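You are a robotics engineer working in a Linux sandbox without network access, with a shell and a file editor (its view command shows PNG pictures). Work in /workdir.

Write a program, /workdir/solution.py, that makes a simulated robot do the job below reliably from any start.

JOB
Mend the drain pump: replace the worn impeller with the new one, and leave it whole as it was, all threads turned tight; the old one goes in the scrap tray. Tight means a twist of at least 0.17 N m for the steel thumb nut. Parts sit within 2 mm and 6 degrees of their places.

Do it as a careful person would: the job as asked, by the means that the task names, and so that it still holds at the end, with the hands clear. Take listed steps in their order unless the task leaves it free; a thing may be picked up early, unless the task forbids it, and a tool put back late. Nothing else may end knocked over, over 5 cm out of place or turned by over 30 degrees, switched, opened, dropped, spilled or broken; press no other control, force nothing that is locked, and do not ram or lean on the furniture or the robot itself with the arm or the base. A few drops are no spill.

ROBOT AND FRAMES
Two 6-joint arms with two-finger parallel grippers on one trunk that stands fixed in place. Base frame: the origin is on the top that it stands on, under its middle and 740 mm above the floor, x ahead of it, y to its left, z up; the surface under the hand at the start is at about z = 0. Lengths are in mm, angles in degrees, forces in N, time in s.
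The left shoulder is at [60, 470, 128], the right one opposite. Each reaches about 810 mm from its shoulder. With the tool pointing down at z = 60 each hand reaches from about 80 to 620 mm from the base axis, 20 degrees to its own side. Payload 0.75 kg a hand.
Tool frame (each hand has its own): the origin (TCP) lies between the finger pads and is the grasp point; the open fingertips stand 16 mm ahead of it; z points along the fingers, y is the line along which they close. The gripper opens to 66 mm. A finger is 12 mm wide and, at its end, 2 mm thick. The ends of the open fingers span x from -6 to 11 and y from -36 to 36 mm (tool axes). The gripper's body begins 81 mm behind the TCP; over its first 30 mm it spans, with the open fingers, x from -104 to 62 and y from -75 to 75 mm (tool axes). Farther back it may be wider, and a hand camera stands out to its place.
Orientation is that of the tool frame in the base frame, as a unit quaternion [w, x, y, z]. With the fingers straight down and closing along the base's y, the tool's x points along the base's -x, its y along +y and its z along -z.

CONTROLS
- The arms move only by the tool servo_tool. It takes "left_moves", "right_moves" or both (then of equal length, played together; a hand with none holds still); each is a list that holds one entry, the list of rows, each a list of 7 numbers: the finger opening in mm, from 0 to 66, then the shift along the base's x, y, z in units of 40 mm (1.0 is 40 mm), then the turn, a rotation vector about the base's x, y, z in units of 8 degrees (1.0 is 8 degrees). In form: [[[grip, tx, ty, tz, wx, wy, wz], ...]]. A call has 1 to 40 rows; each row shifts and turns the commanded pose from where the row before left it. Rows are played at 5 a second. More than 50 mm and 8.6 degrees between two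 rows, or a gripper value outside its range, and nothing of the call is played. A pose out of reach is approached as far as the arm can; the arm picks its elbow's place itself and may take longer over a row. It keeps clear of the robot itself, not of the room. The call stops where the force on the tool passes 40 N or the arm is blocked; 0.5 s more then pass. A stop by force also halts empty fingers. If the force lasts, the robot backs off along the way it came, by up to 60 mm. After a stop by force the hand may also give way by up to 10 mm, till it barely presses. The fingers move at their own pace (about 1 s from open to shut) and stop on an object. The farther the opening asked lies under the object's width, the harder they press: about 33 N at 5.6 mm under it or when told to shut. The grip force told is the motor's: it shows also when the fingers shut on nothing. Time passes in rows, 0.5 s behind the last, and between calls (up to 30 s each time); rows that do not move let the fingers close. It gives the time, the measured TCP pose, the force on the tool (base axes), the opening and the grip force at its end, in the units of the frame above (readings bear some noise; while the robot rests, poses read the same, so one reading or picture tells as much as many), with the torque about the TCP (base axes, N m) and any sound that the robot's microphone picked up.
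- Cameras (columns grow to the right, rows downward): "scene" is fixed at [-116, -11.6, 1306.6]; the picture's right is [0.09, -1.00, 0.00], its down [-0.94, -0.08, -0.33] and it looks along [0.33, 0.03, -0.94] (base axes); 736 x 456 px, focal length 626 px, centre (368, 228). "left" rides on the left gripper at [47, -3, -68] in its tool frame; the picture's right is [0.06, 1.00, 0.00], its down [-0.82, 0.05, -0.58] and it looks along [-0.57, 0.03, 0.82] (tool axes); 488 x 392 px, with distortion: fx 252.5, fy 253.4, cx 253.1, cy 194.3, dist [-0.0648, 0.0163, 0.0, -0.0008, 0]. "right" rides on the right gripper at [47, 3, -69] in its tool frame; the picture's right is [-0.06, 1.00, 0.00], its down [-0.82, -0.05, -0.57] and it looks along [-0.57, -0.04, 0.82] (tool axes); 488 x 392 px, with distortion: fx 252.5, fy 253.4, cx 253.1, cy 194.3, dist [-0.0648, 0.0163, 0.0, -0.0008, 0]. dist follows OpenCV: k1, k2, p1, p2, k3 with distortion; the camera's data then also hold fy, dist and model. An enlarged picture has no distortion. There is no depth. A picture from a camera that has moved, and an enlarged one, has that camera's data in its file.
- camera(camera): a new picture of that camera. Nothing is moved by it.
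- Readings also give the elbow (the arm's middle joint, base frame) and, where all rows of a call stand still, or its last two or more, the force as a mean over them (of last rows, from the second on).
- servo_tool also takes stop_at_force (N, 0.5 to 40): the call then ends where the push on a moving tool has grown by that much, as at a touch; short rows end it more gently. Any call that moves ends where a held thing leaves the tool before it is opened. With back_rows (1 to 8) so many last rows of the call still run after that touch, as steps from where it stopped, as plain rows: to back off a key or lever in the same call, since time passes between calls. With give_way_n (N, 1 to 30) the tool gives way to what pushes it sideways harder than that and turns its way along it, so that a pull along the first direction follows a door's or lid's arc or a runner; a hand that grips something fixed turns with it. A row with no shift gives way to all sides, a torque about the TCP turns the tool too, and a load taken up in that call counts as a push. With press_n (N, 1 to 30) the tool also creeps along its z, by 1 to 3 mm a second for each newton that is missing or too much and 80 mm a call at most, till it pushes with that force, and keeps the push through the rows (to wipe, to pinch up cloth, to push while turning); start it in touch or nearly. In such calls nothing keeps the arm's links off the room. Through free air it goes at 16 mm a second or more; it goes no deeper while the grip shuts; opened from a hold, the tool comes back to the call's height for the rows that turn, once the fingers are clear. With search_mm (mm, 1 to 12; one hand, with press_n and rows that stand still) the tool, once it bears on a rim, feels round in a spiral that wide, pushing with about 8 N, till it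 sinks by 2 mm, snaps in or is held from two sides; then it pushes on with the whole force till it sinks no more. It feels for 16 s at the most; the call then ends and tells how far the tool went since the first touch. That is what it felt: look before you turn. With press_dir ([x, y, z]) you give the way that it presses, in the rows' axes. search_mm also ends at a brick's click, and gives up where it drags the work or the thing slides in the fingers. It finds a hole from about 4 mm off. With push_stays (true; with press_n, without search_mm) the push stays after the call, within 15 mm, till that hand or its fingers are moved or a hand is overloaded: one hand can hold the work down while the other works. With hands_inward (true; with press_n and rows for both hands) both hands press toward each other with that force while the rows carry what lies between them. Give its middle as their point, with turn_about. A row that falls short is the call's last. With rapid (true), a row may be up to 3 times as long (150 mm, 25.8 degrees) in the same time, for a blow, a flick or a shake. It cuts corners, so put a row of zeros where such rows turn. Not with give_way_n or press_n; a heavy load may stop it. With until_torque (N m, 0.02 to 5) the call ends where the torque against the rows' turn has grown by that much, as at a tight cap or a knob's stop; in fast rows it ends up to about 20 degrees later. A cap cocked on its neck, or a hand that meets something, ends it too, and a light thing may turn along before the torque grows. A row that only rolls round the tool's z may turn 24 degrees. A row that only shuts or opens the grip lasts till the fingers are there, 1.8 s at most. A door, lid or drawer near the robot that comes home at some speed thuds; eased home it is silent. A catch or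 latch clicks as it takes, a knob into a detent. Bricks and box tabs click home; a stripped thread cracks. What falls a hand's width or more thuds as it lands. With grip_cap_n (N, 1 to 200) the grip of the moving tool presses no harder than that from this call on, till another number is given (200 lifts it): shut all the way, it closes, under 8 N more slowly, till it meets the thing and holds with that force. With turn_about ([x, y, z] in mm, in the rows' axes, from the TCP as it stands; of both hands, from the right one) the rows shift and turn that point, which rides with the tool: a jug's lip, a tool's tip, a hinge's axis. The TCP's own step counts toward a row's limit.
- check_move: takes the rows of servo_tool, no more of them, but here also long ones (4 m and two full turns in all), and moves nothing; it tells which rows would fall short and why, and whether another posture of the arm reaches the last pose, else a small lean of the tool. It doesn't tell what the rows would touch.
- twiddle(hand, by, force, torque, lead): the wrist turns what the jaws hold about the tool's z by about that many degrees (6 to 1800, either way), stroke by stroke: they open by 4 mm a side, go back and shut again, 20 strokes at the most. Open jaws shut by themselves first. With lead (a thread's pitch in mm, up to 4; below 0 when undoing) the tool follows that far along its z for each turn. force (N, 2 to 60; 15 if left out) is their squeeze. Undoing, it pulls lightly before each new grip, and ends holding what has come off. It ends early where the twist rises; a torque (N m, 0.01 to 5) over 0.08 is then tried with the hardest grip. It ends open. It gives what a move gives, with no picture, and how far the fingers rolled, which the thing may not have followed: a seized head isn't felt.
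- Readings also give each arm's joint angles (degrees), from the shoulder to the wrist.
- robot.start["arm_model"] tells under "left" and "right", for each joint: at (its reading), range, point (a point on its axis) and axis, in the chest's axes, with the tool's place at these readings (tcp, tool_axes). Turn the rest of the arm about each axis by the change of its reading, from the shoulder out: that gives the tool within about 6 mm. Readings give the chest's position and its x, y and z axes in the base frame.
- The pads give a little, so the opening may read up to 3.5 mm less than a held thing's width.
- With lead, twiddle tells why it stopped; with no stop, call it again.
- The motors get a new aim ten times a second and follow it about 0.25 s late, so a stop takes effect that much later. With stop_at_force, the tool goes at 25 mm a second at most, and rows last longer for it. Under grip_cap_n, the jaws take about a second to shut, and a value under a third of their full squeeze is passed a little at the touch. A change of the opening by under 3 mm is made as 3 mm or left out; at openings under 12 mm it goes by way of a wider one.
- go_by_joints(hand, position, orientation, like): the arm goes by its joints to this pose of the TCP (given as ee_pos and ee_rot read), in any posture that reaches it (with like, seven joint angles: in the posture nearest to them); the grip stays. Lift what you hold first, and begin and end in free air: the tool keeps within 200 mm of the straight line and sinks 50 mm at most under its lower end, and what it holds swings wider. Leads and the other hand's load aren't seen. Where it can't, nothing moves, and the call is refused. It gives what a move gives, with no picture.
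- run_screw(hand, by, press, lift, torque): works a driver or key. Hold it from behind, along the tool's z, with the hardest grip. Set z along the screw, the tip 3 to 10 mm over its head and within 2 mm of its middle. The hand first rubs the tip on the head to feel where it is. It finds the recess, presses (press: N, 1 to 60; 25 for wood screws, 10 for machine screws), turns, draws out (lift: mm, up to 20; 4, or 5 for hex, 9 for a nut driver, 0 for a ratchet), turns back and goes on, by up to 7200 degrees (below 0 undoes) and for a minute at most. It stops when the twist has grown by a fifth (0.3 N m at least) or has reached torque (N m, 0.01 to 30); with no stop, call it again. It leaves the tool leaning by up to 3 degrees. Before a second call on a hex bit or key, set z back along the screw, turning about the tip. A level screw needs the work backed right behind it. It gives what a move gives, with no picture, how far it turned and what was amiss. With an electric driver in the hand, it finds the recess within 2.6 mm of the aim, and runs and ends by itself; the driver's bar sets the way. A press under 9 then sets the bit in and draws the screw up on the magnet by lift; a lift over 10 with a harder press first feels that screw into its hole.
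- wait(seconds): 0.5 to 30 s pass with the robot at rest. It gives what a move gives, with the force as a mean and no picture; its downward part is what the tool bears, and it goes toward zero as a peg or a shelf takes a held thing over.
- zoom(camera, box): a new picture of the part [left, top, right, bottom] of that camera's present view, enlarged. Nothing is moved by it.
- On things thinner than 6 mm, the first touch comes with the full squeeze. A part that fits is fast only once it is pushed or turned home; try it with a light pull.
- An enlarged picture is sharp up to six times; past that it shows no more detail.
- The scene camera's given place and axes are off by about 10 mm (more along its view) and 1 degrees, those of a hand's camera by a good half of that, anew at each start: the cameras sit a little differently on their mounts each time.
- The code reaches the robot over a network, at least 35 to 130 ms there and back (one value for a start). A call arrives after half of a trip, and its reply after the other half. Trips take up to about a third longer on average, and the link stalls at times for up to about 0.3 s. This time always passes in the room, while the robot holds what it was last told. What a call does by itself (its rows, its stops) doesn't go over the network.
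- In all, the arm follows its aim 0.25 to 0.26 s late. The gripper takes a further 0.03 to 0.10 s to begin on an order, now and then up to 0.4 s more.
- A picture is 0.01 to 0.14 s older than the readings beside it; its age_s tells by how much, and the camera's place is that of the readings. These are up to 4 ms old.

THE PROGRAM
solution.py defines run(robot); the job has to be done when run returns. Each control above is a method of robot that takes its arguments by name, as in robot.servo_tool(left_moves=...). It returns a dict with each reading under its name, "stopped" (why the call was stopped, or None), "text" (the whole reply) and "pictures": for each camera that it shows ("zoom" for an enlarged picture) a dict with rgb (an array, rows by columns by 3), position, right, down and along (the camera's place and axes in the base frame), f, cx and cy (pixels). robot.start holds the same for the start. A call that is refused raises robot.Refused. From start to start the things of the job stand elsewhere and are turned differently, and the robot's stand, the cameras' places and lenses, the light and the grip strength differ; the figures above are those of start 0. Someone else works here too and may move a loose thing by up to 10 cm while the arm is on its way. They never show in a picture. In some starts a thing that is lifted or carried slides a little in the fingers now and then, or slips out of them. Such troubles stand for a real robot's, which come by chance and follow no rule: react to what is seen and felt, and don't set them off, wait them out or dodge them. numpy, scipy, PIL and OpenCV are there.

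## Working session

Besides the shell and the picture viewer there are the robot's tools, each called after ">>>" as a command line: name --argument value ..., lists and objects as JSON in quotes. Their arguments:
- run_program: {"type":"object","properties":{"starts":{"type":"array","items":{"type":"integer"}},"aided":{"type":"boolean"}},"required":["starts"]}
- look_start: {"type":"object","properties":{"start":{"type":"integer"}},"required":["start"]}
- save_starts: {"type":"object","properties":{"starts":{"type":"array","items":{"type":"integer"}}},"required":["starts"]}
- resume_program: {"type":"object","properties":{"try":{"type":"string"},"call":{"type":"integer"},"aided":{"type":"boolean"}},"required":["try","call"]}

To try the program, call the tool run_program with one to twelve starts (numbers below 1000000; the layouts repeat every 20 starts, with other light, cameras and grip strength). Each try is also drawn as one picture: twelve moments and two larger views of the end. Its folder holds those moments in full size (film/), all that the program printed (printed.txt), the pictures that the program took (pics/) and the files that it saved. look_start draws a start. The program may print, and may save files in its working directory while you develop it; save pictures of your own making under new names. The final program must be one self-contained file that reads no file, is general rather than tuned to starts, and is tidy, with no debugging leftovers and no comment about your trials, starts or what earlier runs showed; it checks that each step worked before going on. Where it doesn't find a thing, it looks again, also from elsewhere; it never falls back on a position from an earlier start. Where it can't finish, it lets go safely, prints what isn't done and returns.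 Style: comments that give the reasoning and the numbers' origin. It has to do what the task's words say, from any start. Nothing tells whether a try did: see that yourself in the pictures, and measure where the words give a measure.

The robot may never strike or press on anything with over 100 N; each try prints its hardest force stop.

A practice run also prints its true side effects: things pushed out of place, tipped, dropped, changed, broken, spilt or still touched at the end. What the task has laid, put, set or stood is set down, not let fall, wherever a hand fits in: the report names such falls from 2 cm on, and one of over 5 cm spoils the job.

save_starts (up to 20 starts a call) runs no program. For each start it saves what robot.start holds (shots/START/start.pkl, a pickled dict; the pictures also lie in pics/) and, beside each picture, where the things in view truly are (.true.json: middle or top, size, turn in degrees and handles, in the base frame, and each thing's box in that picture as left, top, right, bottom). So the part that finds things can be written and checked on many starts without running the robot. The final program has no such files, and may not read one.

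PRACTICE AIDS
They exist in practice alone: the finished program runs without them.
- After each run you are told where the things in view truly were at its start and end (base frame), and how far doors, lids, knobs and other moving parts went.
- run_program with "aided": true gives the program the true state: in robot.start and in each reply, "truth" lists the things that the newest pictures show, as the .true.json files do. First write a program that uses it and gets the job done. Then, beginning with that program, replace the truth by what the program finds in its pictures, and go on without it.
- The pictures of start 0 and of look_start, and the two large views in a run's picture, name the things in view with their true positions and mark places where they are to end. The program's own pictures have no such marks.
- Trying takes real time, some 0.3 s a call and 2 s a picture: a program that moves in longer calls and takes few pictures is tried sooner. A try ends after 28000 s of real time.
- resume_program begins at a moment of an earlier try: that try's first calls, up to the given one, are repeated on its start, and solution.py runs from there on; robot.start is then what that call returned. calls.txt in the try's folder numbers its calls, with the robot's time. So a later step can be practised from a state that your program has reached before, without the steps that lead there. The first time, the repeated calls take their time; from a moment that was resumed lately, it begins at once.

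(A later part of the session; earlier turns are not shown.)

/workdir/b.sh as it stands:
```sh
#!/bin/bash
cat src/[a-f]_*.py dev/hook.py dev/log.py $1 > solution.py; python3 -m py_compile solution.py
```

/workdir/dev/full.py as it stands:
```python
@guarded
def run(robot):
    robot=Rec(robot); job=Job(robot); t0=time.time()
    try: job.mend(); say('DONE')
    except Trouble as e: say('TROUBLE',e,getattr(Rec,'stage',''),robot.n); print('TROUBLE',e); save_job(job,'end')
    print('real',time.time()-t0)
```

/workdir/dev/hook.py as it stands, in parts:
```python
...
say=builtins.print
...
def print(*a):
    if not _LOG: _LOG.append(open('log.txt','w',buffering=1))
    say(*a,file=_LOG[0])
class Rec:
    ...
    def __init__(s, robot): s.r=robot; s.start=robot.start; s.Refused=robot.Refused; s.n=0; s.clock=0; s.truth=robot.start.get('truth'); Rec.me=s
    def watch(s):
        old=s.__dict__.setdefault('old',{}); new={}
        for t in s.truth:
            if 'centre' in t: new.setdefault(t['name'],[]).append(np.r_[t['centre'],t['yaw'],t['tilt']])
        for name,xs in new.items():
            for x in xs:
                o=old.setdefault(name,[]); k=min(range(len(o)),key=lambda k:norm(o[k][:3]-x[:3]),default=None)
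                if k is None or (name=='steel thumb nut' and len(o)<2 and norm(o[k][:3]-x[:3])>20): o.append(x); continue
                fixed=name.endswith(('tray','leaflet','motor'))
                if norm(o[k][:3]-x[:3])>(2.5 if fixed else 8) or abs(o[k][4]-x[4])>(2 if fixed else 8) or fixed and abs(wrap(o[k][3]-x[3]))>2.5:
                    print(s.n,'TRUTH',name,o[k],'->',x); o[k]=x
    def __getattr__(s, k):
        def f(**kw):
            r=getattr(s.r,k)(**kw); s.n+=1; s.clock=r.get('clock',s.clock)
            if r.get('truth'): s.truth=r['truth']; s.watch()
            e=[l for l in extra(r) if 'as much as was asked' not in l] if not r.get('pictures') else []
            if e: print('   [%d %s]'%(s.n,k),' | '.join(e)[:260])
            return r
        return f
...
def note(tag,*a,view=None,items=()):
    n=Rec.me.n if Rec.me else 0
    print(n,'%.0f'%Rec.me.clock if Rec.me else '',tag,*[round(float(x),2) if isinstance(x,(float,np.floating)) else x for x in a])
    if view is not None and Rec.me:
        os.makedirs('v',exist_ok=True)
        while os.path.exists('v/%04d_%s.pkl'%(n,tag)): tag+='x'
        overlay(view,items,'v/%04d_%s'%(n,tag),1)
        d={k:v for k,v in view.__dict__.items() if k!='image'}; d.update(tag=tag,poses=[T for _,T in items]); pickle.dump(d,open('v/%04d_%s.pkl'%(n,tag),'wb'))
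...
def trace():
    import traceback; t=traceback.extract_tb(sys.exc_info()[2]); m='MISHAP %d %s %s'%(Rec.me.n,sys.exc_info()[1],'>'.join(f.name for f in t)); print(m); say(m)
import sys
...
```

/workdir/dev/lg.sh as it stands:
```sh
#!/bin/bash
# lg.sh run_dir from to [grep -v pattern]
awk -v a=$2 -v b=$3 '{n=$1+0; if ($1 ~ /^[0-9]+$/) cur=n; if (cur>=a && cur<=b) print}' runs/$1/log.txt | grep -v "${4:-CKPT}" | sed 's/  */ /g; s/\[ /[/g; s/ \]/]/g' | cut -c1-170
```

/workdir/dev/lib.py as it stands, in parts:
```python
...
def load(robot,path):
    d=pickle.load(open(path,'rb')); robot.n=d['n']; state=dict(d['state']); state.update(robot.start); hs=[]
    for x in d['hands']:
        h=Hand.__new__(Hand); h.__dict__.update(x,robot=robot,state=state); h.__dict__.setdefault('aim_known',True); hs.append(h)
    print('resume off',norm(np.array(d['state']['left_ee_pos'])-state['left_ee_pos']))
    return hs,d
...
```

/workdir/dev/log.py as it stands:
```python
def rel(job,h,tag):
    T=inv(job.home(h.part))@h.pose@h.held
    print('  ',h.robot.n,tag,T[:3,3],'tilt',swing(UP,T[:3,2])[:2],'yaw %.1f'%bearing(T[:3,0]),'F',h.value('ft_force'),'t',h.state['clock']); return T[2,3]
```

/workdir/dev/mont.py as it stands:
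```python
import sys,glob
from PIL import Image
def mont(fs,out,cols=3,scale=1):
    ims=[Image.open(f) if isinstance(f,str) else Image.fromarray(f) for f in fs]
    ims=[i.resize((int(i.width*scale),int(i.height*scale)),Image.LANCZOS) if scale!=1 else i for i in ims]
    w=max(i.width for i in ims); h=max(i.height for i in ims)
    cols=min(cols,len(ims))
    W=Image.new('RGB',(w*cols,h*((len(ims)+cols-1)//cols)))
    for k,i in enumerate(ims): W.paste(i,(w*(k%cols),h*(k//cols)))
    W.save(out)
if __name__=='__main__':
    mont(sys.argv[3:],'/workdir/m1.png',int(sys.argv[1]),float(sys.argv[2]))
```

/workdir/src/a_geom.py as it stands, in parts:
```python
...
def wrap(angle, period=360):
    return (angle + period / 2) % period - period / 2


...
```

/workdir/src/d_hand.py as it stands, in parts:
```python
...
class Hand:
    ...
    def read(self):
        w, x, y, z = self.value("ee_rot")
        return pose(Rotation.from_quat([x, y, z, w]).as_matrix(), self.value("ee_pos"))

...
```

```bash
cd /workdir; dev/lg.sh 031_start11 160 215 "CKPT\|trim\|turn" | head -80; echo ......; dev/lg.sh 031_start11 490 660 "CKPT\|trim" | head -150
```

```text
161 272 pump 0.9 [-0.08 0.15 -0.09] [-0.03 -0.01 0.16]
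161 272 fitted thumb nut 0.91 [-0.23 0.21 6.02] 0.17
166 282 pump 0.87 [0.15 -0.34 -0.24] [0.02 -0.01 -0.09]
166 282 fitted thumb nut 0.93 [-0.1 0.08 6.11] 0.27
169 285 pump 0.89 [-0.05 0.31 0.05] [0.03 0.09 0.24]
169 285 grasp 0.0 0.0
172 288 pump 0.9 [-0.09 -0.08 0.25] [-0.01 -0. -0.04]
175 TRUTH steel thumb nut [303. 31. 103. -121. 0.] -> [300. 32. 116. -11. 0.]
175 291 lift 12.68 [1.1 -2. -3.8]
 [176 servo_tool] stopped in row 4 (left hand): the held thing left the tool; the commanded pose is now the measured one
MISHAP 176 the thumb nut has left the fingers do>set_aside>take>pull>rise>play
182 302 found 0.91 [324.95 86.91 30.32] [324.15 87.38 0.41] -122.18 0.22
190 314 tray [336. -168. 0.] 0.95
190 314 tray [284.37 -300.24 0.] 0.0
190 314 tray [338. -176. 0.] 0.98
190 314 tray [334. -176. 0.] 0.96
192 320 pump 0.89 [0.41 -0.75 0.13] [0.02 -0.09 -0.02]
192 320 fitted thumb nut 0.99 [0.15 0.09 6.12] 0.19
192 320 plan [338. -176. 0.] [('thumb', 'left', None), ('thumb', 'left', [384.0, 224.0, 0.0]), ('cover', 'left', [192.0, 136.0, 0.0]), ('strai', 'left', [520.0, 288.0, 0.
194 322 pump 0.91 [0.11 0.3 -0.13] [0.09 0.02 -0.01]
194 322 grasp 0.0 0.0
198 325 pump 0.89 [0.04 -0.28 0.15] [0.01 -0. 0.03]
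208 339 pump 0.89 [-0.24 0.2 -0.03] [-0.06 -0.02 -0.18]
208 339 fitted thumb nut 0.93 [0.23 0.07 6.13] 0.13
......
490 TRUTH steel thumb nut [392. 221. 9. -58. 0.] -> [365. 133. 103. -4. 0.]
490 TRUTH steel thumb nut [365. 133. 103. -4. 0.] -> [392. 221. 9. -58. 0.]
491 TRUTH steel thumb nut [392. 221. 9. -58. 0.] -> [365. 133. 103. -7. 0.]
491 TRUTH steel thumb nut [365. 133. 103. -7. 0.] -> [392. 221. 9. -58. 0.]
491 721 turn 3 22.3 0.3 [-0.3 1.9 3.9]
491 721 tight 0.29 0.02
492 TRUTH steel thumb nut [392. 221. 9. -58. 0.] -> [365. 133. 103. -7. 0.]
492 TRUTH steel thumb nut [365. 133. 103. -7. 0.] -> [392. 221. 9. -58. 0.]
493 TRUTH steel thumb nut [392. 221. 9. -58. 0.] -> [365. 133. 103. -7. 0.]
493 TRUTH steel thumb nut [365. 133. 103. -7. 0.] -> [392. 221. 9. -58. 0.]
493 723 pump 0.93 [0.47 -0.05 0.1] [-0.06 -0.04 -0.37]
493 723 fitted thumb nut 0.91 [-0.18 0.34 0.08] 0.42
494 TRUTH steel thumb nut [392. 221. 9. -58. 0.] -> [365. 133. 103. -7. 0.]
494 TRUTH steel thumb nut [365. 133. 103. -7. 0.] -> [392. 221. 9. -58. 0.]
=== STAGE 10 screw_on thumb nut 494 725
495 TRUTH steel thumb nut [392. 221. 9. -58. 0.] -> [365. 133. 103. -7. 0.]
495 TRUTH steel thumb nut [365. 133. 103. -7. 0.] -> [392. 221. 9. -58. 0.]
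496 TRUTH steel thumb nut [392. 221. 9. -58. 0.] -> [365. 133. 103. -7. 0.]
496 TRUTH steel thumb nut [365. 133. 103. -7. 0.] -> [392. 221. 9. -58. 0.]
496 728 loose thumb nut 0.89 0.89 [383.27 225.88 0.29] [0.32 -0.35 -0.25]
496 728 grasp -80.32 10.0
497 TRUTH steel thumb nut [392. 221. 9. -58. 0.] -> [365. 133. 103. -7. 0.]
497 TRUTH steel thumb nut [365. 133. 103. -7. 0.] -> [392. 221. 9. -58. 0.]
498 TRUTH steel thumb nut [392. 221. 9. -58. 0.] -> [365. 133. 103. -7. 0.]
498 TRUTH steel thumb nut [365. 133. 103. -7. 0.] -> [392. 221. 9. -58. 0.]
498 729 loose thumb nut 0.8 0.8 [383.01 226.15 0.28] [-0.27 0.27 -0.01]
499 TRUTH steel thumb nut [392. 221. 9. -58. 0.] -> [365. 133. 103. -7. 0.]
499 TRUTH steel thumb nut [365. 133. 103. -7. 0.] -> [392. 221. 9. -58. 0.]
500 TRUTH steel thumb nut [392. 221. 9. -58. 0.] -> [365. 133. 103. -7. 0.]
500 TRUTH steel thumb nut [365. 133. 103. -7. 0.] -> [392. 221. 9. -58. 0.]
501 TRUTH steel thumb nut [392. 221. 9. -58. 0.] -> [365. 133. 103. -7. 0.]
501 TRUTH steel thumb nut [365. 133. 103. -7. 0.] -> [391. 222. 9. -60. 0.]
502 TRUTH steel thumb nut [391. 222. 9. -60. 0.] -> [365. 133. 103. -7. 0.]
502 TRUTH steel thumb nut [365. 133. 103. -7. 0.] -> [387. 225. 21. -60. 2.]
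503 TRUTH steel thumb nut [387. 225. 21. -60. 2.] -> [365. 133. 103. -7. 0.]
503 TRUTH steel thumb nut [365. 133. 103. -7. 0.] -> [387. 226. 22. -60. 2.]
503 735 held 0.79 [-0.98 -0.09 10.31] [-0.71 9.09 0.]
 [504 servo_tool] heard: thud | stopped in row 9 (left hand): the held thing left the tool; the commanded pose is now the measured one
MISHAP 504 the thumb nut has left the fingers do>screw_on>put_on>insert>go>travel>move>play
510 747 found 0.94 [324.06 87.29 30.62] [323.73 88.05 0.29] -123.15 0.39
518 759 tray [338. -172. 0.] 0.74
518 759 tray [283.71 -300.93 0.] 0.0
518 759 tray [338. -176. 0.] 0.78
518 759 tray [334. -176. 0.] 0.76
520 764 pump 0.89 [0.02 -0.18 0.16] [-0.09 -0.37 -0.05]
520 764 fitted thumb nut 0.23 [0.01 -0. 14.83] 0.16
522 766 loose thumb nut 0.55 0.55 [415.97 110.27 -0.25] [52.29 1.51 -0.25]
524 768 loose thumb nut 0.47 0.47 [298.08 109.65 0.31] [-5.61 -33.76 0.31]
526 770 loose thumb nut 0.52 0.52 [299.49 120.23 0.48] [-4.2 46.11 0.48]
528 772 loose thumb nut 0.56 0.56 [418.48 110.96 0.16] [-5.2 2.2 0.16]
530 774 loose thumb nut 0.45 0.45 [398.1 125.48 0.16] [7.51 -57.6 0.16]
532 775 loose thumb nut 0.84 0.84 [298.97 230.39 -0.51] [-14.25 22.17 -0.51]
532 775 plan [338. -176. 0.] [('thumb', 'left', None), ('thumb', 'left', None), ('cover', 'left', None), ('strai', 'left', None), ('worn ', 'left', None), ('new i', 'left
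534 780 loose thumb nut 0.86 0.86 [297.9 229.66 -4.34] [-1.08 -0.73 -3.83]
534 780 grasp 90.0 0.0
536 781 loose thumb nut 0.84 0.84 [298.16 229.92 -5.63] [0.26 0.26 -1.29]
544 TRUTH steel thumb nut [387. 226. 22. -60. 2.] -> [365. 133. 103. -7. 0.]
544 TRUTH steel thumb nut [365. 133. 103. -7. 0.] -> [309. 224. 9. 11. 180.]
545 TRUTH steel thumb nut [309. 224. 9. 11. 180.] -> [365. 133. 103. -7. 0.]
545 TRUTH steel thumb nut [365. 133. 103. -7. 0.] -> [307. 232. 22. 12. 178.]
546 TRUTH steel thumb nut [307. 232. 22. 12. 178.] -> [365. 133. 103. -7. 0.]
546 TRUTH steel thumb nut [365. 133. 103. -7. 0.] -> [307. 232. 22. 12. 178.]
546 790 held 0.73 [-0.92 -0.08 11.14] [0.15 -0.88 0.]
547 TRUTH steel thumb nut [307. 232. 22. 12. 178.] -> [365. 133. 103. -7. 0.]
547 TRUTH steel thumb nut [365. 133. 103. -7. 0.] -> [299. 36. 137. -94. 178.]
548 TRUTH steel thumb nut [299. 36. 137. -94. 178.] -> [365. 133. 103. -7. 0.]
548 TRUTH steel thumb nut [365. 133. 103. -7. 0.] -> [299. 37. 136. -94. 178.]
548 795 pump 0.85 [-0.28 -0.01 -0.32] [0.14 -0.02 0.29]
549 TRUTH steel thumb nut [299. 37. 136. -94. 178.] -> [365. 133. 103. -7. 0.]
549 TRUTH steel thumb nut [365. 133. 103. -7. 0.] -> [299. 37. 136. -94. 178.]
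549 795 held 0.71 [-0.78 -0.11 11.05] [0.19 -0.55 0.]
550 TRUTH steel thumb nut [299. 37. 136. -94. 178.] -> [365. 133. 103. -7. 0.]
550 TRUTH steel thumb nut [365. 133. 103. -7. 0.] -> [299. 33. 131. -95. 179.]
550 797 lined 1 21.85 [0.45 -0.14 0.] [-0.34 -0.46 0.04] [1.1 -2.5 1.6]
551 TRUTH steel thumb nut [299. 33. 131. -95. 179.] -> [365. 133. 103. -7. 0.]
551 TRUTH steel thumb nut [365. 133. 103. -7. 0.] -> [299. 32. 127. -96. 179.]
551 798 ease 18.03 [-0.42 1.08] [0.6 -0.9 1.] 7 3.18 0
552 TRUTH steel thumb nut [299. 32. 127. -96. 179.] -> [365. 133. 103. -7. 0.]
552 TRUTH steel thumb nut [365. 133. 103. -7. 0.] -> [299. 33. 117. -96. 179.]
552 800 ease 8.35 [0.36 -0.05] [-0.1 1.1 0.1] 7 0.49 0
553 TRUTH steel thumb nut [299. 33. 117. -96. 179.] -> [365. 133. 103. -7. 0.]
553 TRUTH steel thumb nut [365. 133. 103. -7. 0.] -> [299. 33. 113. -96. 179.]
553 801 ease 4.31 [0.52 0.72] [0.6 -0.1 1.8] 6.35 2.8 0
554 TRUTH steel thumb nut [299. 33. 113. -96. 179.] -> [365. 133. 103. -7. 0.]
554 TRUTH steel thumb nut [365. 133. 103. -7. 0.] -> [299. 33. 113. -96. 179.]
555 TRUTH steel thumb nut [299. 33. 113. -96. 179.] -> [365. 133. 103. -7. 0.]
555 TRUTH steel thumb nut [365. 133. 103. -7. 0.] -> [299. 33. 104. -97. 180.]
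556 TRUTH steel thumb nut [299. 33. 104. -97. 180.] -> [365. 133. 103. -7. 0.]
556 TRUTH steel thumb nut [365. 133. 103. -7. 0.] -> [299. 33. 104. -97. 180.]
557 TRUTH steel thumb nut [299. 33. 104. -97. 180.] -> [365. 133. 103. -7. 0.]
557 TRUTH steel thumb nut [365. 133. 103. -7. 0.] -> [299. 33. 104. -97. 180.]
557 804 pump 0.89 [0.35 0.22 0.35] [-0.07 -0.07 0.04]
557 804 fitted thumb nut 0.42 [-0.41 -0.12 -1.65] 0.16
MISHAP 557 the thumb nut does not sit right do>screw_on>put_on
558 TRUTH steel thumb nut [299. 33. 104. -97. 180.] -> [365. 133. 103. -7. 0.]
558 TRUTH steel thumb nut [365. 133. 103. -7. 0.] -> [299. 33. 104. -97. 180.]
559 TRUTH steel thumb nut [299. 33. 104. -97. 180.] -> [365. 133. 103. -7. 0.]
559 TRUTH steel thumb nut [365. 133. 103. -7. 0.] -> [299. 33. 104. -97. 180.]
560 TRUTH steel thumb nut [299. 33. 104. -97. 180.] -> [365. 133. 103. -7. 0.]
560 TRUTH steel thumb nut [365. 133. 103. -7. 0.] -> [299. 33. 104. -97. 180.]
561 TRUTH steel thumb nut [299. 33. 104. -97. 180.] -> [365. 133. 103. -7. 0.]
561 TRUTH steel thumb nut [365. 133. 103. -7. 0.] -> [299. 33. 104. -97. 180.]
562 TRUTH steel thumb nut [299. 33. 104. -97. 180.] -> [365. 133. 103. -7. 0.]
562 TRUTH steel thumb nut [365. 133. 103. -7. 0.] -> [299. 33. 104. -97. 180.]
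562 813 found 0.9 [324.6 88.04 30.2] [323.86 88.13 0.48] -123.07 0.42
563 TRUTH steel thumb nut [299. 33. 104. -97. 180.] -> [365. 133. 103. -7. 0.]
563 TRUTH steel thumb nut [365. 133. 103. -7. 0.] -> [299. 33. 104. -97. 180.]
564 TRUTH steel thumb nut [299. 33. 104. -97. 180.] -> [365. 133. 103. -7. 0.]
564 TRUTH steel thumb nut [365. 133. 103. -7. 0.] -> [299. 33. 104. -97. 180.]
565 TRUTH steel thumb nut [299. 33. 104. -97. 180.] -> [365. 133. 103. -7. 0.]
565 TRUTH steel thumb nut [365. 133. 103. -7. 0.] -> [299. 33. 104. -97. 180.]
566 TRUTH steel thumb nut [299. 33. 104. -97. 180.] -> [365. 133. 103. -7. 0.]
566 TRUTH steel thumb nut [365. 133. 103. -7. 0.] -> [299. 33. 104. -97. 180.]
567 TRUTH steel thumb nut [299. 33. 104. -97. 180.] -> [365. 133. 103. -7. 0.]
567 TRUTH steel thumb nut [365. 133. 103. -7. 0.] -> [299. 33. 104. -97. 180.]
568 TRUTH steel thumb nut [299. 33. 104. -97. 180.] -> [365. 133. 103. -7. 0.]
568 TRUTH steel thumb nut [365. 133. 103. -7. 0.] -> [299. 33. 104. -97. 180.]
569 TRUTH steel thumb nut [299. 33. 104. -97. 180.] -> [365. 133. 103. -7. 0.]
569 TRUTH steel thumb nut [365. 133. 103. -7. 0.] -> [299. 33. 104. -97. 180.]
570 TRUTH steel thumb nut [299. 33. 104. -97. 180.] -> [365. 133. 103. -7. 0.]
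570 TRUTH steel thumb nut [365. 133. 103. -7. 0.] -> [299. 33. 104. -97. 180.]
570 825 tray [336. -168. 0.] 0.74
570 825 tray [285.11 -298.07 0.] 0.0
570 825 tray [338. -176. 0.] 0.78
570 825 tray [334. -176. 0.] 0.76
571 TRUTH steel thumb nut [299. 33. 104. -97. 180.] -> [365. 133. 103. -7. 0.]
571 TRUTH steel thumb nut [365. 133. 103. -7. 0.] -> [299. 33. 104. -97. 180.]
572 TRUTH steel thumb nut [299. 33. 104. -97. 180.] -> [365. 133. 103. -7. 0.]
572 TRUTH steel thumb nut [365. 133. 103. -7. 0.] -> [299. 33. 104. -97. 180.]
572 831 pump 0.89 [-0.21 -0. 0.08] [-0.09 -0.38 -0.11]
572 831 fitted thumb nut 0.56 [-0.32 -0.02 -3.05] 0.27
573 TRUTH steel thumb nut [299. 33. 104. -97. 180.] -> [365. 133. 103. -7. 0.]
573 TRUTH steel thumb nut [365. 133. 103. -7. 0.] -> [299. 33. 104. -97. 180.]
574 TRUTH steel thumb nut [299. 33. 104. -97. 180.] -> [365. 133. 103. -7. 0.]
574 TRUTH steel thumb nut [365. 133. 103. -7. 0.] -> [299. 33. 104. -97. 180.]
574 832 loose thumb nut 0.96 0.96 [284.42 13.28 -1.5] [-46.42 -24.63 -1.5]
574 832 plan [338. -176. 0.] [('thumb', 'left', None), ('thumb', 'left', None), ('cover', 'left', None), ('strai', 'left', None), ('worn ', 'left', None), ('new i', 'left
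575 TRUTH steel thumb nut [299. 33. 104. -97. 180.] -> [365. 133. 103. -7. 0.]
575 TRUTH steel thumb nut [365. 133. 103. -7. 0.] -> [299. 33. 103. -97. 180.]
576 TRUTH steel thumb nut [299. 33. 103. -97. 180.] -> [365. 133. 103. -7. 0.]
576 TRUTH steel thumb nut [365. 133. 103. -7. 0.] -> [299. 33. 103. -97. 180.]
576 838 loose thumb nut 0.28 0.28 [270.58 5.11 -1.4] [-13.84 -8.17 0.09]
MISHAP 576 the thumb nut is not where it was do>screw_on>put_on>fetch>take>reach_for>see
577 TRUTH steel thumb nut [299. 33. 103. -97. 180.] -> [365. 133. 103. -7. 0.]
577 TRUTH steel thumb nut [365. 133. 103. -7. 0.] -> [299. 33. 103. -97. 180.]
578 TRUTH steel thumb nut [299. 33. 103. -97. 180.] -> [365. 133. 103. -7. 0.]
578 TRUTH steel thumb nut [365. 133. 103. -7. 0.] -> [299. 33. 104. -97. 180.]
579 TRUTH steel thumb nut [299. 33. 104. -97. 180.] -> [365. 133. 103. -7. 0.]
579 TRUTH steel thumb nut [365. 133. 103. -7. 0.] -> [299. 33. 104. -97. 180.]
580 TRUTH steel thumb nut [299. 33. 104. -97. 180.] -> [365. 133. 103. -7. 0.]
```

View /workdir/runs/031_start11/film.png

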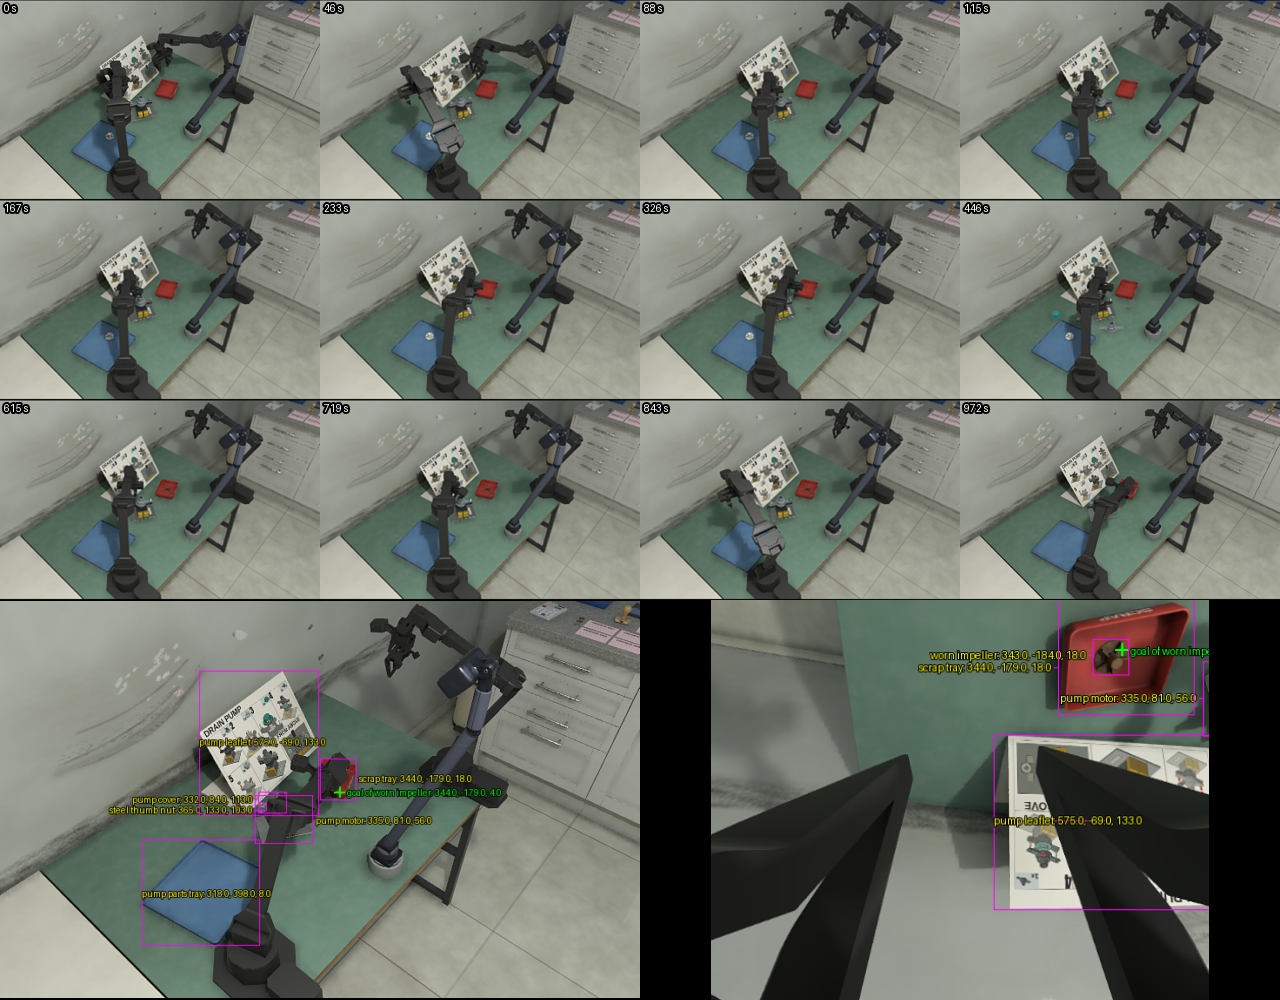

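```bash
cd /workdir && ls runs/031_start11/v | grep jpg | awk -F_ '$1>=496 && $1<=580' | tr '\n' ' '; python3 dev/mont.py 3 1 runs/031_start11/v/0498_loose.jpg runs/031_start11/v/0503_held.jpg runs/031_start11/v/0532_loose.jpg runs/031_start11/v/0534_loose.jpg runs/031_start11/v/0536_loose.jpg runs/031_start11/v/0546_held.jpg; cat dev/off.py; cat runs/031_start11/calls.txt | sed -n 500,506p | cut -c1-600
```

```text
0496_loose.jpg 0498_loose.jpg 0503_held.jpg 0510_found.jpg 0518_tray.jpg 0518_trayx.jpg 0518_trayxx.jpg 0518_trayxxx.jpg 0520_fitted.jpg 0520_pump.jpg 0522_loose.jpg 0524_loose.jpg 0526_loose.jpg 0528_loose.jpg 0530_loose.jpg 0532_loose.jpg 0534_loose.jpg 0536_loose.jpg 0546_held.jpg 0548_pump.jpg 0549_held.jpg 0557_fitted.jpg 0557_pump.jpg 0562_found.jpg 0570_tray.jpg 0570_trayx.jpg 0570_trayxx.jpg 0570_trayxxx.jpg 0572_fitted.jpg 0572_pump.jpg 0574_loose.jpg 0576_loose.jpg import sys,glob
exec(''.join(open(f).read() for f in sorted(glob.glob('/workdir/src/[a-f]_*.py'))+['/workdir/dev/hook.py']))
print=say
def loadview(f):
    d=pickle.load(open(f,'rb')); v=View.__new__(View); v.__dict__.update(d); v.image=cv2.GaussianBlur(16*np.sqrt(v.rgb.astype(np.float32)+4),(0,0),0.7); return v
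500 731.7 s servo_tool
501 733.1 s servo_tool
502 734.8 s servo_tool
503 734.9 s zoom
504 737.8 s servo_tool
505 739.4 s servo_tool
506 742.6 s servo_tool
```

View /workdir/m1.png

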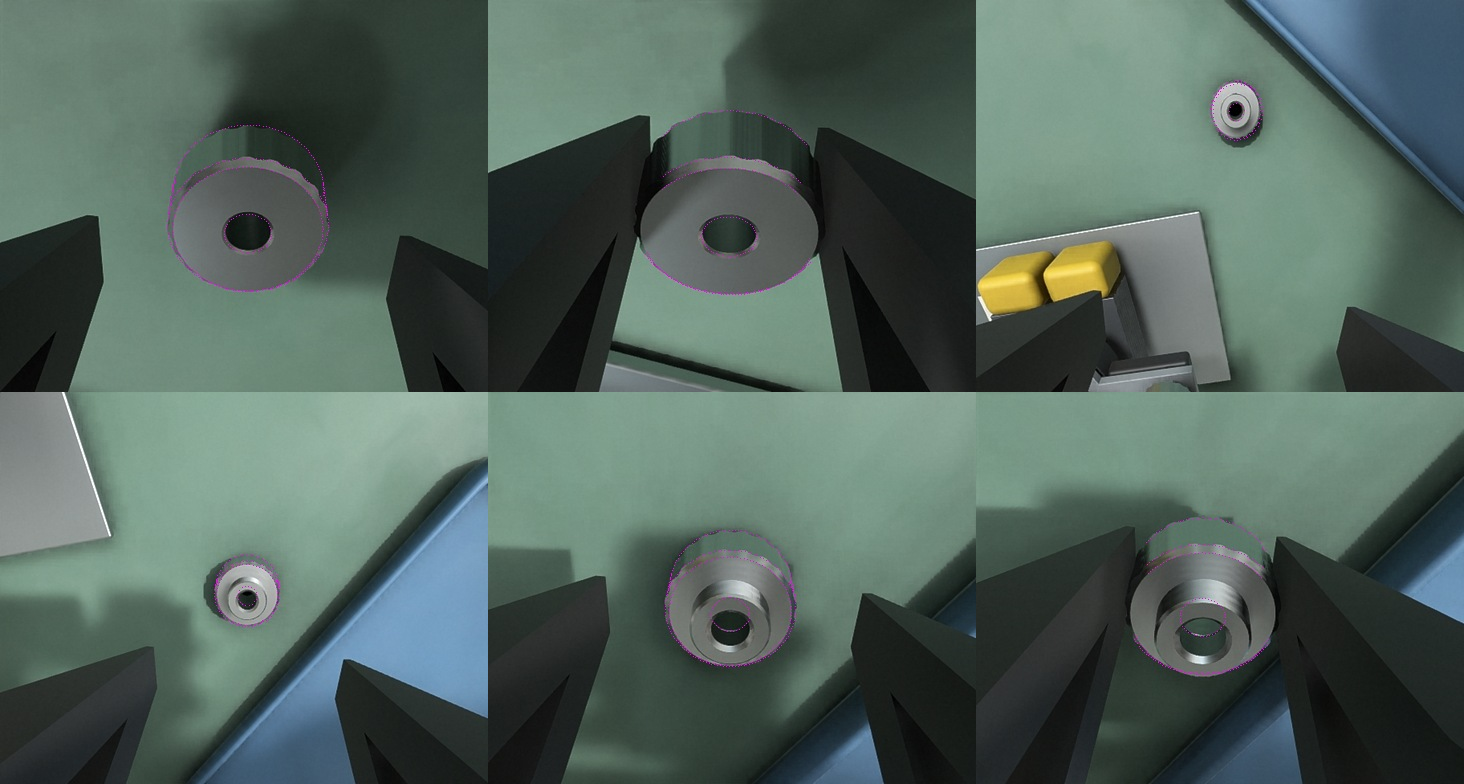

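```bash
cd /workdir && dev/lg.sh 031_start1 180 212 "CKPT\|trim\|turn\|tray \[\|thumb nut \[" | head -30; grep -n "TRUTH" runs/031_start1/log.txt | awk '$1+0>0' | awk -F'[: ]' '$2>=183 && $2<=215' | cut -c1-150 | sed 's/  */ /g' | sort -u -k3 | head; echo; dev/lg.sh 031_start10 345 385 "CKPT\|trim\|turn\|tray \[\|thumb nut \[" | head -40; grep -h "lift" runs/031_*/log.txt | awk '{print $NF}' | tr -d ']' | sort -n | head -8 | tr '\n' ' '
python3 - <<'E'
import pickle
s=pickle.load(open('/workdir/shots/0/start.pkl','rb'))
print(s['arm_model']['left']['range'], s['arm_model']['left']['at'])
print(s.keys())
E
```

```text
182 308 lift 9.05 [0.2 4.7 -4.8]
183 309 lift 31.78 [-0.3 0. -2.6]
184 309 held 0.76 [0.01 0.05 11.1] [-0.23 -0.98 0.]
 [185 servo_tool] heard: thud | stopped in row 12 (right hand): the held thing left the tool; the commanded pose is now the measured one
MISHAP 185 the thumb nut has left the fingers do>set_aside>put_down>go>travel>move>play
191 324 found 0.91 [184.09 -84.98 30.11] [183.74 -85.28 -0.03] -97.91 0.07
201 339 pump 0.89 [-0.04 0.28 0.05] [0.06 -0.05 -0.05]
201 339 fitted thumb nut 0.49 [0.07 0.32 13.55] 0.08
204 346 loose thumb nut 0.77 0.77 [162.27 80.61 0.35] [-5.73 2.61 0.35]
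204 346 plan [302. -262. 0.] [('thumb', 'right', None), ('thumb', 'right', None), ('cover', 'right', [320.0, -472.0, 0.0]), ('strai', 'right', [320.0, -104.0, 0.0]), ('wo
=== STAGE 3 set_aside cover 204 346
207 353 pump 0.89 [0.2 -0.45 -0.18] [-0.1 0.04 0.]
207 353 grasp -0.0 0.0
212 357 pump 0.86 [0.37 0. 0.24] [0.06 -0.01 0.06]
111:183 TRUTH steel thumb nut [ 173. -144. 111. 35. 2.] -> [ 172. -147. 135. 9. 1.]
117:186 TRUTH steel thumb nut [161. 83. 9. -16. 0.] -> [235. 64. 9. 7. 0.]
118:186 TRUTH steel thumb nut [235. 64. 9. 7. 0.] -> [161. 83. 9. -16. 0.]
114:185 TRUTH steel thumb nut [235. 64. 9. 7. 1.] -> [161. 83. 9. -16. 0.]

345 562 loose cover 0.95 0.95 [328.22 -166.6 -0.55] [0.38 -0.12 -0.29]
345 562 grasp 0.8 0.0
349 565 loose cover 0.9 0.9 [328.04 -166.2 -0.54] [-0.18 0.4 0.]
352 TRUTH pump cover [329. -165. 25. -144. 1.] -> [327. -171. 37. -145. 1.]
353 570 held 0.87 [0.2 0.07 11.92] [0.27 -0.11 0.]
354 TRUTH pump cover [327. -171. 37. -145. 1.] -> [339. -175. 24. -149. 0.]
 [354 servo_tool] stopped in row 6 (right hand): the held thing left the tool; the commanded pose is now the measured one
MISHAP 354 the cover has left the fingers do>put_on>insert>go>travel>move>play
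360 582 found 0.89 [279.78 -54.28 29.97] [280.24 -54.57 -0.39] -131.22 0.26
370 597 pump 0.89 [-0.67 -0.04 -0.09] [-0.05 -0.04 0.01]
370 597 fitted cover 0.42 [-0.6 -0.45 -1.73] 0.29
372 599 loose cover 0.95 0.95 [337.78 -177.16 -0.83] [-6.52 -7.96 -0.83]
372 599 plan [354. -338. 0.] [('thumb', 'right', None), ('thumb', 'right', None), ('cover', 'right', None), ('strai', 'right', None), ('worn ', 'right', None), ('new i', 
374 602 loose cover 0.93 0.93 [337.61 -176.29 -0.73] [-0.17 0.87 0.1]
374 602 grasp 43.41 0.0
376 604 loose cover 0.89 0.89 [337.43 -175.99 -0.36] [-0.18 0.3 0.37]
380 TRUTH pump cover [339. -175. 24. -149. 0.] -> [335. -180. 35. -148. 1.]
381 610 held 0.84 [0.31 0.05 10.36] [0.04 -0.29 0.]
382 TRUTH pump cover [335. -180. 35. -148. 1.] -> [279. -56. 146. -127. 2.]
383 612 pump 0.77 [0.36 0.04 -0.13] [0.11 0.02 0.1]
384 612 held 0.83 [-0.49 -0.07 11.42] [-0.02 1.26 0.]
385 TRUTH pump cover [279. -56. 146. -127. 2.] -> [280. -51. 136. -128. 1.]
-5.8 -4.8 -4.5 -4.2 -3.9 -3.8 -3.5 -3.4 [[-175.0, 175.0], [-104.0, 70.0], [0.0, 0.0], [2.0, 178.0], [-175.0, 175.0], [-105.0, 126.0], [-175.0, 175.0]] [53.34, 25.06, 0.01, 52.8, 0.12, 103.37, 52.93]
dict_keys(['stopped', 'text', 'clock', 'left_ee_pos', 'left_ee_rot', 'left_ft_force', 'left_ft_torque', 'left_finger_gap', 'left_gripper_force', 'left_joint angles', 'left_elbow', 'right_ee_pos', 'right_ee_rot', 'right_ft_force', 'right_ft_torque', 'right_finger_gap', 'right_gripper_force', 'right_joint angles', 'right_elbow', 'chest position', 'chest axes', 'pictures', 'arm_model'])
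```

```bash
cd /workdir && python3 - <<'E'
s=open('dev/hook.py').read()
a=s.index("    def watch(s):"); b=s.index("    def __getattr__")
s=s[:a]+'''    def watch(s):
        old=s.__dict__.setdefault('old',{})
        for t in s.truth:
            if 'centre' in t and t['name'].endswith(('tray','leaflet','motor')):
                x=np.r_[t['centre'],t['yaw'],t['tilt']]; o=old.setdefault(t['name'],x)
                if norm(o[:3]-x[:3])>4 or abs(o[4]-x[4])>2 or abs(wrap(o[3]-x[3]))>4: print(s.n,'TRUTH',t['name'],o,'->',x); old[t['name']]=x
    def loose(s):
        print(s.n,'TRUE',' | '.join('%s %s %d %d'%(t['name'].replace('steel thumb ','').replace(' impeller','').replace('pump ','').replace('lint ',''),' '.join('%d'%c for c in t['centre']),t['yaw'],t['tilt']) for t in s.truth or [] if 'centre' in t and not t['name'].endswith(('tray','leaflet','motor'))))
'''+s[b:]
s=s.replace("    print(n,'%.0f'%Rec.me.clock if Rec.me else '',tag,","    if tag=='plan' and Rec.me: Rec.me.loose()\n    print(n,'%.0f'%Rec.me.clock if Rec.me else '',tag,")
s=s.replace("for f in t)); print(m); say(m)","for f in t)); print(m); say(m[:110]); Rec.me.loose()")
open('dev/hook.py','w').write(s)
E
./b.sh dev/full.py
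```

```text
(no output)
```

>>> run_program --starts '[12,16,17,18,19,5,13,15]' --aided true

```text
start 12: the program ran to its end; ended at 71 s after 42 calls; force stops 0; side effects: none; picture: runs/032_start12/film.png
truly, at the start (base frame, mm): pump motor middle [244.0, 44.0, 56.0], turned -156.0 degrees; new impeller middle [347.0, 300.0, 18.0], turned -89.0 degrees; lint strainer middle [243.0, 47.0, 95.0], turned -156.0 degrees; pump cover middle [243.0, 47.0, 113.0], turned -156.0 degrees; steel thumb nut middle [298.0, 72.0, 103.0], turned -156.0 degrees; steel thumb nut middle [188.0, 23.0, 103.0], turned -156.0 degrees; scrap tray top [330.0, -272.0, 4.0], turned -89.0 degrees; scrap tray middle [330.0, -272.0, 18.0], turned -89.0 degrees; pump leaflet middle [562.0, -23.0, 133.0], turned -104.0 degrees; pump parts tray middle [336.0, 360.0, 8.0], turned -89.0 degrees
truly, at the end (base frame, mm): pump motor middle [244.0, 44.0, 56.0], turned -156.0 degrees; new impeller middle [347.0, 300.0, 18.0], turned -89.0 degrees; lint strainer middle [243.0, 47.0, 95.0], turned -156.0 degrees; pump cover middle [243.0, 47.0, 113.0], turned -156.0 degrees; steel thumb nut middle [298.0, 72.0, 103.0], turned -156.0 degrees; steel thumb nut middle [188.0, 23.0, 103.0], turned -156.0 degrees; scrap tray top [330.0, -272.0, 4.0], turned -89.0 degrees; pump parts tray middle [336.0, 360.0, 8.0], turned -89.0 degrees; scrap tray middle [330.0, -272.0, 18.0], turned -89.0 degrees
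TROUBLE there is no free place for the worn impeller  42

start 16: the program ran to its end; ended at 910 s after 636 calls; force stops 0; side effects: none; picture: runs/032_start16/film.png
truly, at the start (base frame, mm): pump motor middle [338.0, 15.0, 56.0], turned -45.0 degrees; new impeller middle [353.0, 335.0, 18.0], turned -86.0 degrees; lint strainer middle [335.0, 12.0, 95.0], turned -45.0 degrees; pump cover middle [335.0, 12.0, 113.0], turned -45.0 degrees; steel thumb nut middle [293.0, 54.0, 103.0], turned -45.0 degrees; steel thumb nut middle [377.0, -30.0, 103.0], turned -45.0 degrees; scrap tray top [364.0, -203.0, 4.0], turned -81.0 degrees; scrap tray middle [364.0, -203.0, 18.0], turned -81.0 degrees; pump leaflet middle [587.0, 14.0, 133.0], turned -91.0 degrees; pump parts tray middle [339.0, 394.0, 8.0], turned -86.0 degrees
truly, at the end (base frame, mm): pump motor middle [341.0, 5.0, 56.0], turned -48.0 degrees; lint strainer middle [339.0, 3.0, 95.0], turned -48.0 degrees; pump cover middle [339.0, 2.0, 113.0], turned -48.0 degrees; steel thumb nut middle [298.0, 47.0, 103.0], turned 50.0 degrees; steel thumb nut middle [379.0, -42.0, 103.0], turned 146.0 degrees; worn impeller middle [367.0, -202.0, 18.0], turned -104.0 degrees; scrap tray top [364.0, -203.0, 4.0], turned -81.0 degrees; pump parts tray middle [339.0, 394.0, 8.0], turned -86.0 degrees; scrap tray middle [364.0, -203.0, 18.0], turned -81.0 degrees
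MISHAP 361 the cover is not where it was do>put_on>fetch>take>reach_for>see
DONE

start 17: the program ran to its end; ended at 864 s after 649 calls; force stops 0; side effects: none; picture: runs/032_start17/film.png
truly, at the start (base frame, mm): pump motor middle [375.0, 42.0, 56.0], turned -79.0 degrees; new impeller middle [310.0, 300.0, 18.0], turned -96.0 degrees; lint strainer middle [371.0, 42.0, 95.0], turned -79.0 degrees; pump cover middle [371.0, 42.0, 113.0], turned -79.0 degrees; steel thumb nut middle [360.0, 100.0, 103.0], turned -79.0 degrees; steel thumb nut middle [383.0, -17.0, 103.0], turned -79.0 degrees; scrap tray top [331.0, -180.0, 4.0], turned -99.0 degrees; scrap tray middle [331.0, -180.0, 18.0], turned -99.0 degrees; pump parts tray middle [306.0, 360.0, 8.0], turned -96.0 degrees; pump leaflet middle [601.0, 17.0, 133.0], turned -85.0 degrees
truly, at the end (base frame, mm): pump motor middle [398.0, 40.0, 56.0], turned -63.0 degrees; new impeller middle [395.0, 38.0, 82.0], turned -109.0 degrees; lint strainer middle [395.0, 39.0, 95.0], turned -65.0 degrees; pump cover middle [395.0, 40.0, 113.0], turned -63.0 degrees; steel thumb nut middle [368.0, 92.0, 103.0], turned 27.0 degrees; steel thumb nut middle [422.0, -15.0, 103.0], turned 7.0 degrees; worn impeller middle [329.0, -181.0, 18.0], turned -122.0 degrees; scrap tray top [331.0, -180.0, 4.0], turned -99.0 degrees; pump parts tray middle [306.0, 360.0, 8.0], turned -96.0 degrees; scrap tray middle [331.0, -180.0, 18.0], turned -99.0 degrees
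DONE

start 18: the program ran to its end; ended at 877 s after 608 calls; force stops 0; side effects: none; picture: runs/032_start18/film.png
truly, at the start (base frame, mm): pump motor middle [291.0, 72.0, 56.0], turned -42.0 degrees; new impeller middle [355.0, 287.0, 18.0], turned -96.0 degrees; lint strainer middle [288.0, 70.0, 95.0], turned -42.0 degrees; pump cover middle [288.0, 70.0, 113.0], turned -42.0 degrees; steel thumb nut middle [244.0, 109.0, 103.0], turned -42.0 degrees; steel thumb nut middle [333.0, 30.0, 103.0], turned -42.0 degrees; scrap tray top [407.0, -210.0, 4.0], turned -89.0 degrees; scrap tray middle [407.0, -210.0, 18.0], turned -89.0 degrees; pump parts tray middle [352.0, 348.0, 8.0], turned -96.0 degrees; pump leaflet middle [609.0, 15.0, 133.0], turned -90.0 degrees
truly, at the end (base frame, mm): pump motor middle [291.0, 75.0, 56.0], turned -42.0 degrees; new impeller middle [289.0, 73.0, 82.0], turned -131.0 degrees; pump cover middle [288.0, 73.0, 113.0], turned -42.0 degrees; steel thumb nut middle [244.0, 113.0, 103.0], turned 82.0 degrees; steel thumb nut middle [333.0, 32.0, 103.0], turned -3.0 degrees; worn impeller middle [408.0, -215.0, 18.0], turned -100.0 degrees; scrap tray top [407.0, -210.0, 4.0], turned -89.0 degrees; pump parts tray middle [352.0, 348.0, 8.0], turned -96.0 degrees; scrap tray middle [407.0, -210.0, 18.0], turned -89.0 degrees
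MISHAP 314 the new impeller does not sit right do>put_on
DONE

start 19: the program ran to its end; ended at 756 s after 553 calls; force stops 0; side effects: none; picture: runs/032_start19/film.png
truly, at the start (base frame, mm): pump motor middle [280.0, 58.0, 56.0], turned -164.0 degrees; new impeller middle [320.0, 310.0, 18.0], turned -90.0 degrees; lint strainer middle [279.0, 61.0, 95.0], turned -164.0 degrees; pump cover middle [279.0, 61.0, 113.0], turned -164.0 degrees; steel thumb nut middle [337.0, 77.0, 103.0], turned -164.0 degrees; steel thumb nut middle [221.0, 45.0, 103.0], turned -164.0 degrees; scrap tray top [306.0, -288.0, 4.0], turned -107.0 degrees; scrap tray middle [306.0, -288.0, 18.0], turned -107.0 degrees; pump leaflet middle [609.0, -47.0, 133.0], turned -88.0 degrees; pump parts tray middle [310.0, 370.0, 8.0], turned -90.0 degrees
truly, at the end (base frame, mm): pump motor middle [278.0, 60.0, 56.0], turned -166.0 degrees; new impeller middle [277.0, 63.0, 82.0], turned -132.0 degrees; lint strainer middle [278.0, 63.0, 95.0], turned -166.0 degrees; pump cover middle [278.0, 63.0, 113.0], turned -167.0 degrees; steel thumb nut middle [335.0, 78.0, 103.0], turned -127.0 degrees; steel thumb nut middle [219.0, 49.0, 103.0], turned -55.0 degrees; worn impeller middle [306.0, -287.0, 18.0], turned 137.0 degrees; scrap tray top [306.0, -288.0, 4.0], turned -107.0 degrees; scrap tray middle [306.0, -288.0, 18.0], turned -107.0 degrees; pump parts tray middle [310.0, 370.0, 8.0], turned -90.0 degrees
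DONE

start 5: the program ran to its end; ended at 841 s after 605 calls; force stops 0; side effects: none; picture: runs/032_start5/film.png
truly, at the start (base frame, mm): pump motor middle [298.0, -28.0, 56.0], turned -102.0 degrees; new impeller middle [322.0, 296.0, 18.0], turned -94.0 degrees; lint strainer middle [295.0, -27.0, 95.0], turned -102.0 degrees; pump cover middle [295.0, -27.0, 113.0], turned -102.0 degrees; steel thumb nut middle [307.0, 32.0, 103.0], turned -102.0 degrees; steel thumb nut middle [283.0, -86.0, 103.0], turned -102.0 degrees; scrap tray top [338.0, -268.0, 4.0], turned -98.0 degrees; scrap tray middle [338.0, -268.0, 18.0], turned -98.0 degrees; pump leaflet middle [594.0, 105.0, 133.0], turned -92.0 degrees; pump parts tray middle [316.0, 357.0, 8.0], turned -94.0 degrees
truly, at the end (base frame, mm): pump motor middle [295.0, -28.0, 56.0], turned -103.0 degrees; pump cover middle [291.0, -28.0, 113.0], turned -103.0 degrees; steel thumb nut middle [305.0, 31.0, 103.0], turned -3.0 degrees; steel thumb nut middle [278.0, -86.0, 103.0], turned -15.0 degrees; worn impeller middle [336.0, -268.0, 18.0], turned -132.0 degrees; scrap tray top [338.0, -268.0, 4.0], turned -98.0 degrees; pump parts tray middle [316.0, 357.0, 8.0], turned -94.0 degrees; scrap tray middle [338.0, -268.0, 18.0], turned -98.0 degrees
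MISHAP 310 the strainer is not where it was do>put_on>fetch>take>reach_for>see
MISHAP 339 the fingers miss the strainer do>put_on>fetch>take
DONE

start 13: the program ran to its end; ended at 978 s after 662 calls; force stops 0; side effects: none; picture: runs/032_start13/film.png
truly, at the start (base frame, mm): pump motor middle [224.0, -141.0, 56.0], turned -61.0 degrees; new impeller middle [306.0, 217.0, 18.0], turned -90.0 degrees; lint strainer middle [221.0, -143.0, 95.0], turned -61.0 degrees; pump cover middle [221.0, -143.0, 113.0], turned -61.0 degrees; steel thumb nut middle [192.0, -90.0, 103.0], turned -61.0 degrees; steel thumb nut middle [250.0, -195.0, 103.0], turned -61.0 degrees; scrap tray top [272.0, -342.0, 4.0], turned -88.0 degrees; pump parts tray middle [297.0, 277.0, 8.0], turned -90.0 degrees; scrap tray middle [272.0, -342.0, 18.0], turned -88.0 degrees; pump leaflet middle [509.0, -129.0, 133.0], turned -75.0 degrees
truly, at the end (base frame, mm): pump motor middle [220.0, -142.0, 56.0], turned -62.0 degrees; pump cover middle [217.0, -145.0, 113.0], turned -63.0 degrees; steel thumb nut middle [189.0, -91.0, 103.0], turned 34.0 degrees; steel thumb nut middle [245.0, -197.0, 103.0], turned 41.0 degrees; worn impeller middle [271.0, -341.0, 18.0], turned -68.0 degrees; scrap tray top [272.0, -342.0, 4.0], turned -88.0 degrees; scrap tray middle [272.0, -342.0, 18.0], turned -88.0 degrees; pump parts tray middle [297.0, 277.0, 8.0], turned -90.0 degrees; pump leaflet middle [509.0, -129.0, 133.0], turned -75.0 degrees
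MISHAP 387 the thumb nut is not where it was do>screw_on>put_on>fetch>take>reach_for>see
DONE

start 15: the program ran to its end; ended at 1133 s after 811 calls; force stops 0; side effects: none; picture: runs/032_start15/film.png
truly, at the start (base frame, mm): pump motor middle [402.0, -40.0, 56.0], turned -118.0 degrees; new impeller middle [308.0, 298.0, 18.0], turned -98.0 degrees; lint strainer middle [399.0, -38.0, 95.0], turned -118.0 degrees; pump cover middle [399.0, -38.0, 113.0], turned -118.0 degrees; steel thumb nut middle [427.0, 15.0, 103.0], turned -118.0 degrees; steel thumb nut middle [371.0, -91.0, 103.0], turned -118.0 degrees; scrap tray top [367.0, -261.0, 4.0], turned -59.0 degrees; scrap tray middle [367.0, -261.0, 18.0], turned -59.0 degrees; pump leaflet middle [608.0, 30.0, 133.0], turned -89.0 degrees; pump parts tray middle [307.0, 359.0, 8.0], turned -98.0 degrees
truly, at the end (base frame, mm): pump motor middle [395.0, -38.0, 56.0], turned -120.0 degrees; pump cover middle [392.0, -36.0, 113.0], turned -121.0 degrees; steel thumb nut middle [422.0, 16.0, 103.0], turned -25.0 degrees; steel thumb nut middle [362.0, -88.0, 103.0], turned -35.0 degrees; worn impeller middle [363.0, -262.0, 18.0], turned -134.0 degrees; scrap tray top [367.0, -261.0, 4.0], turned -59.0 degrees; pump parts tray middle [307.0, 359.0, 8.0], turned -98.0 degrees; scrap tray middle [367.0, -261.0, 18.0], turned -59.0 degrees
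MISHAP 267 the new impeller is not where it was do>put_on>fetch>take>reach_for>see
MISHAP 314 the new impeller is not to be found standing on the table do>recover>find_loose
MISHAP 361 the new impeller is not to be found standing on the table do>recover>find_loose
MISHAP 408 the new impeller is not to be found standing on the table do>recover>find_loose
DONE
```

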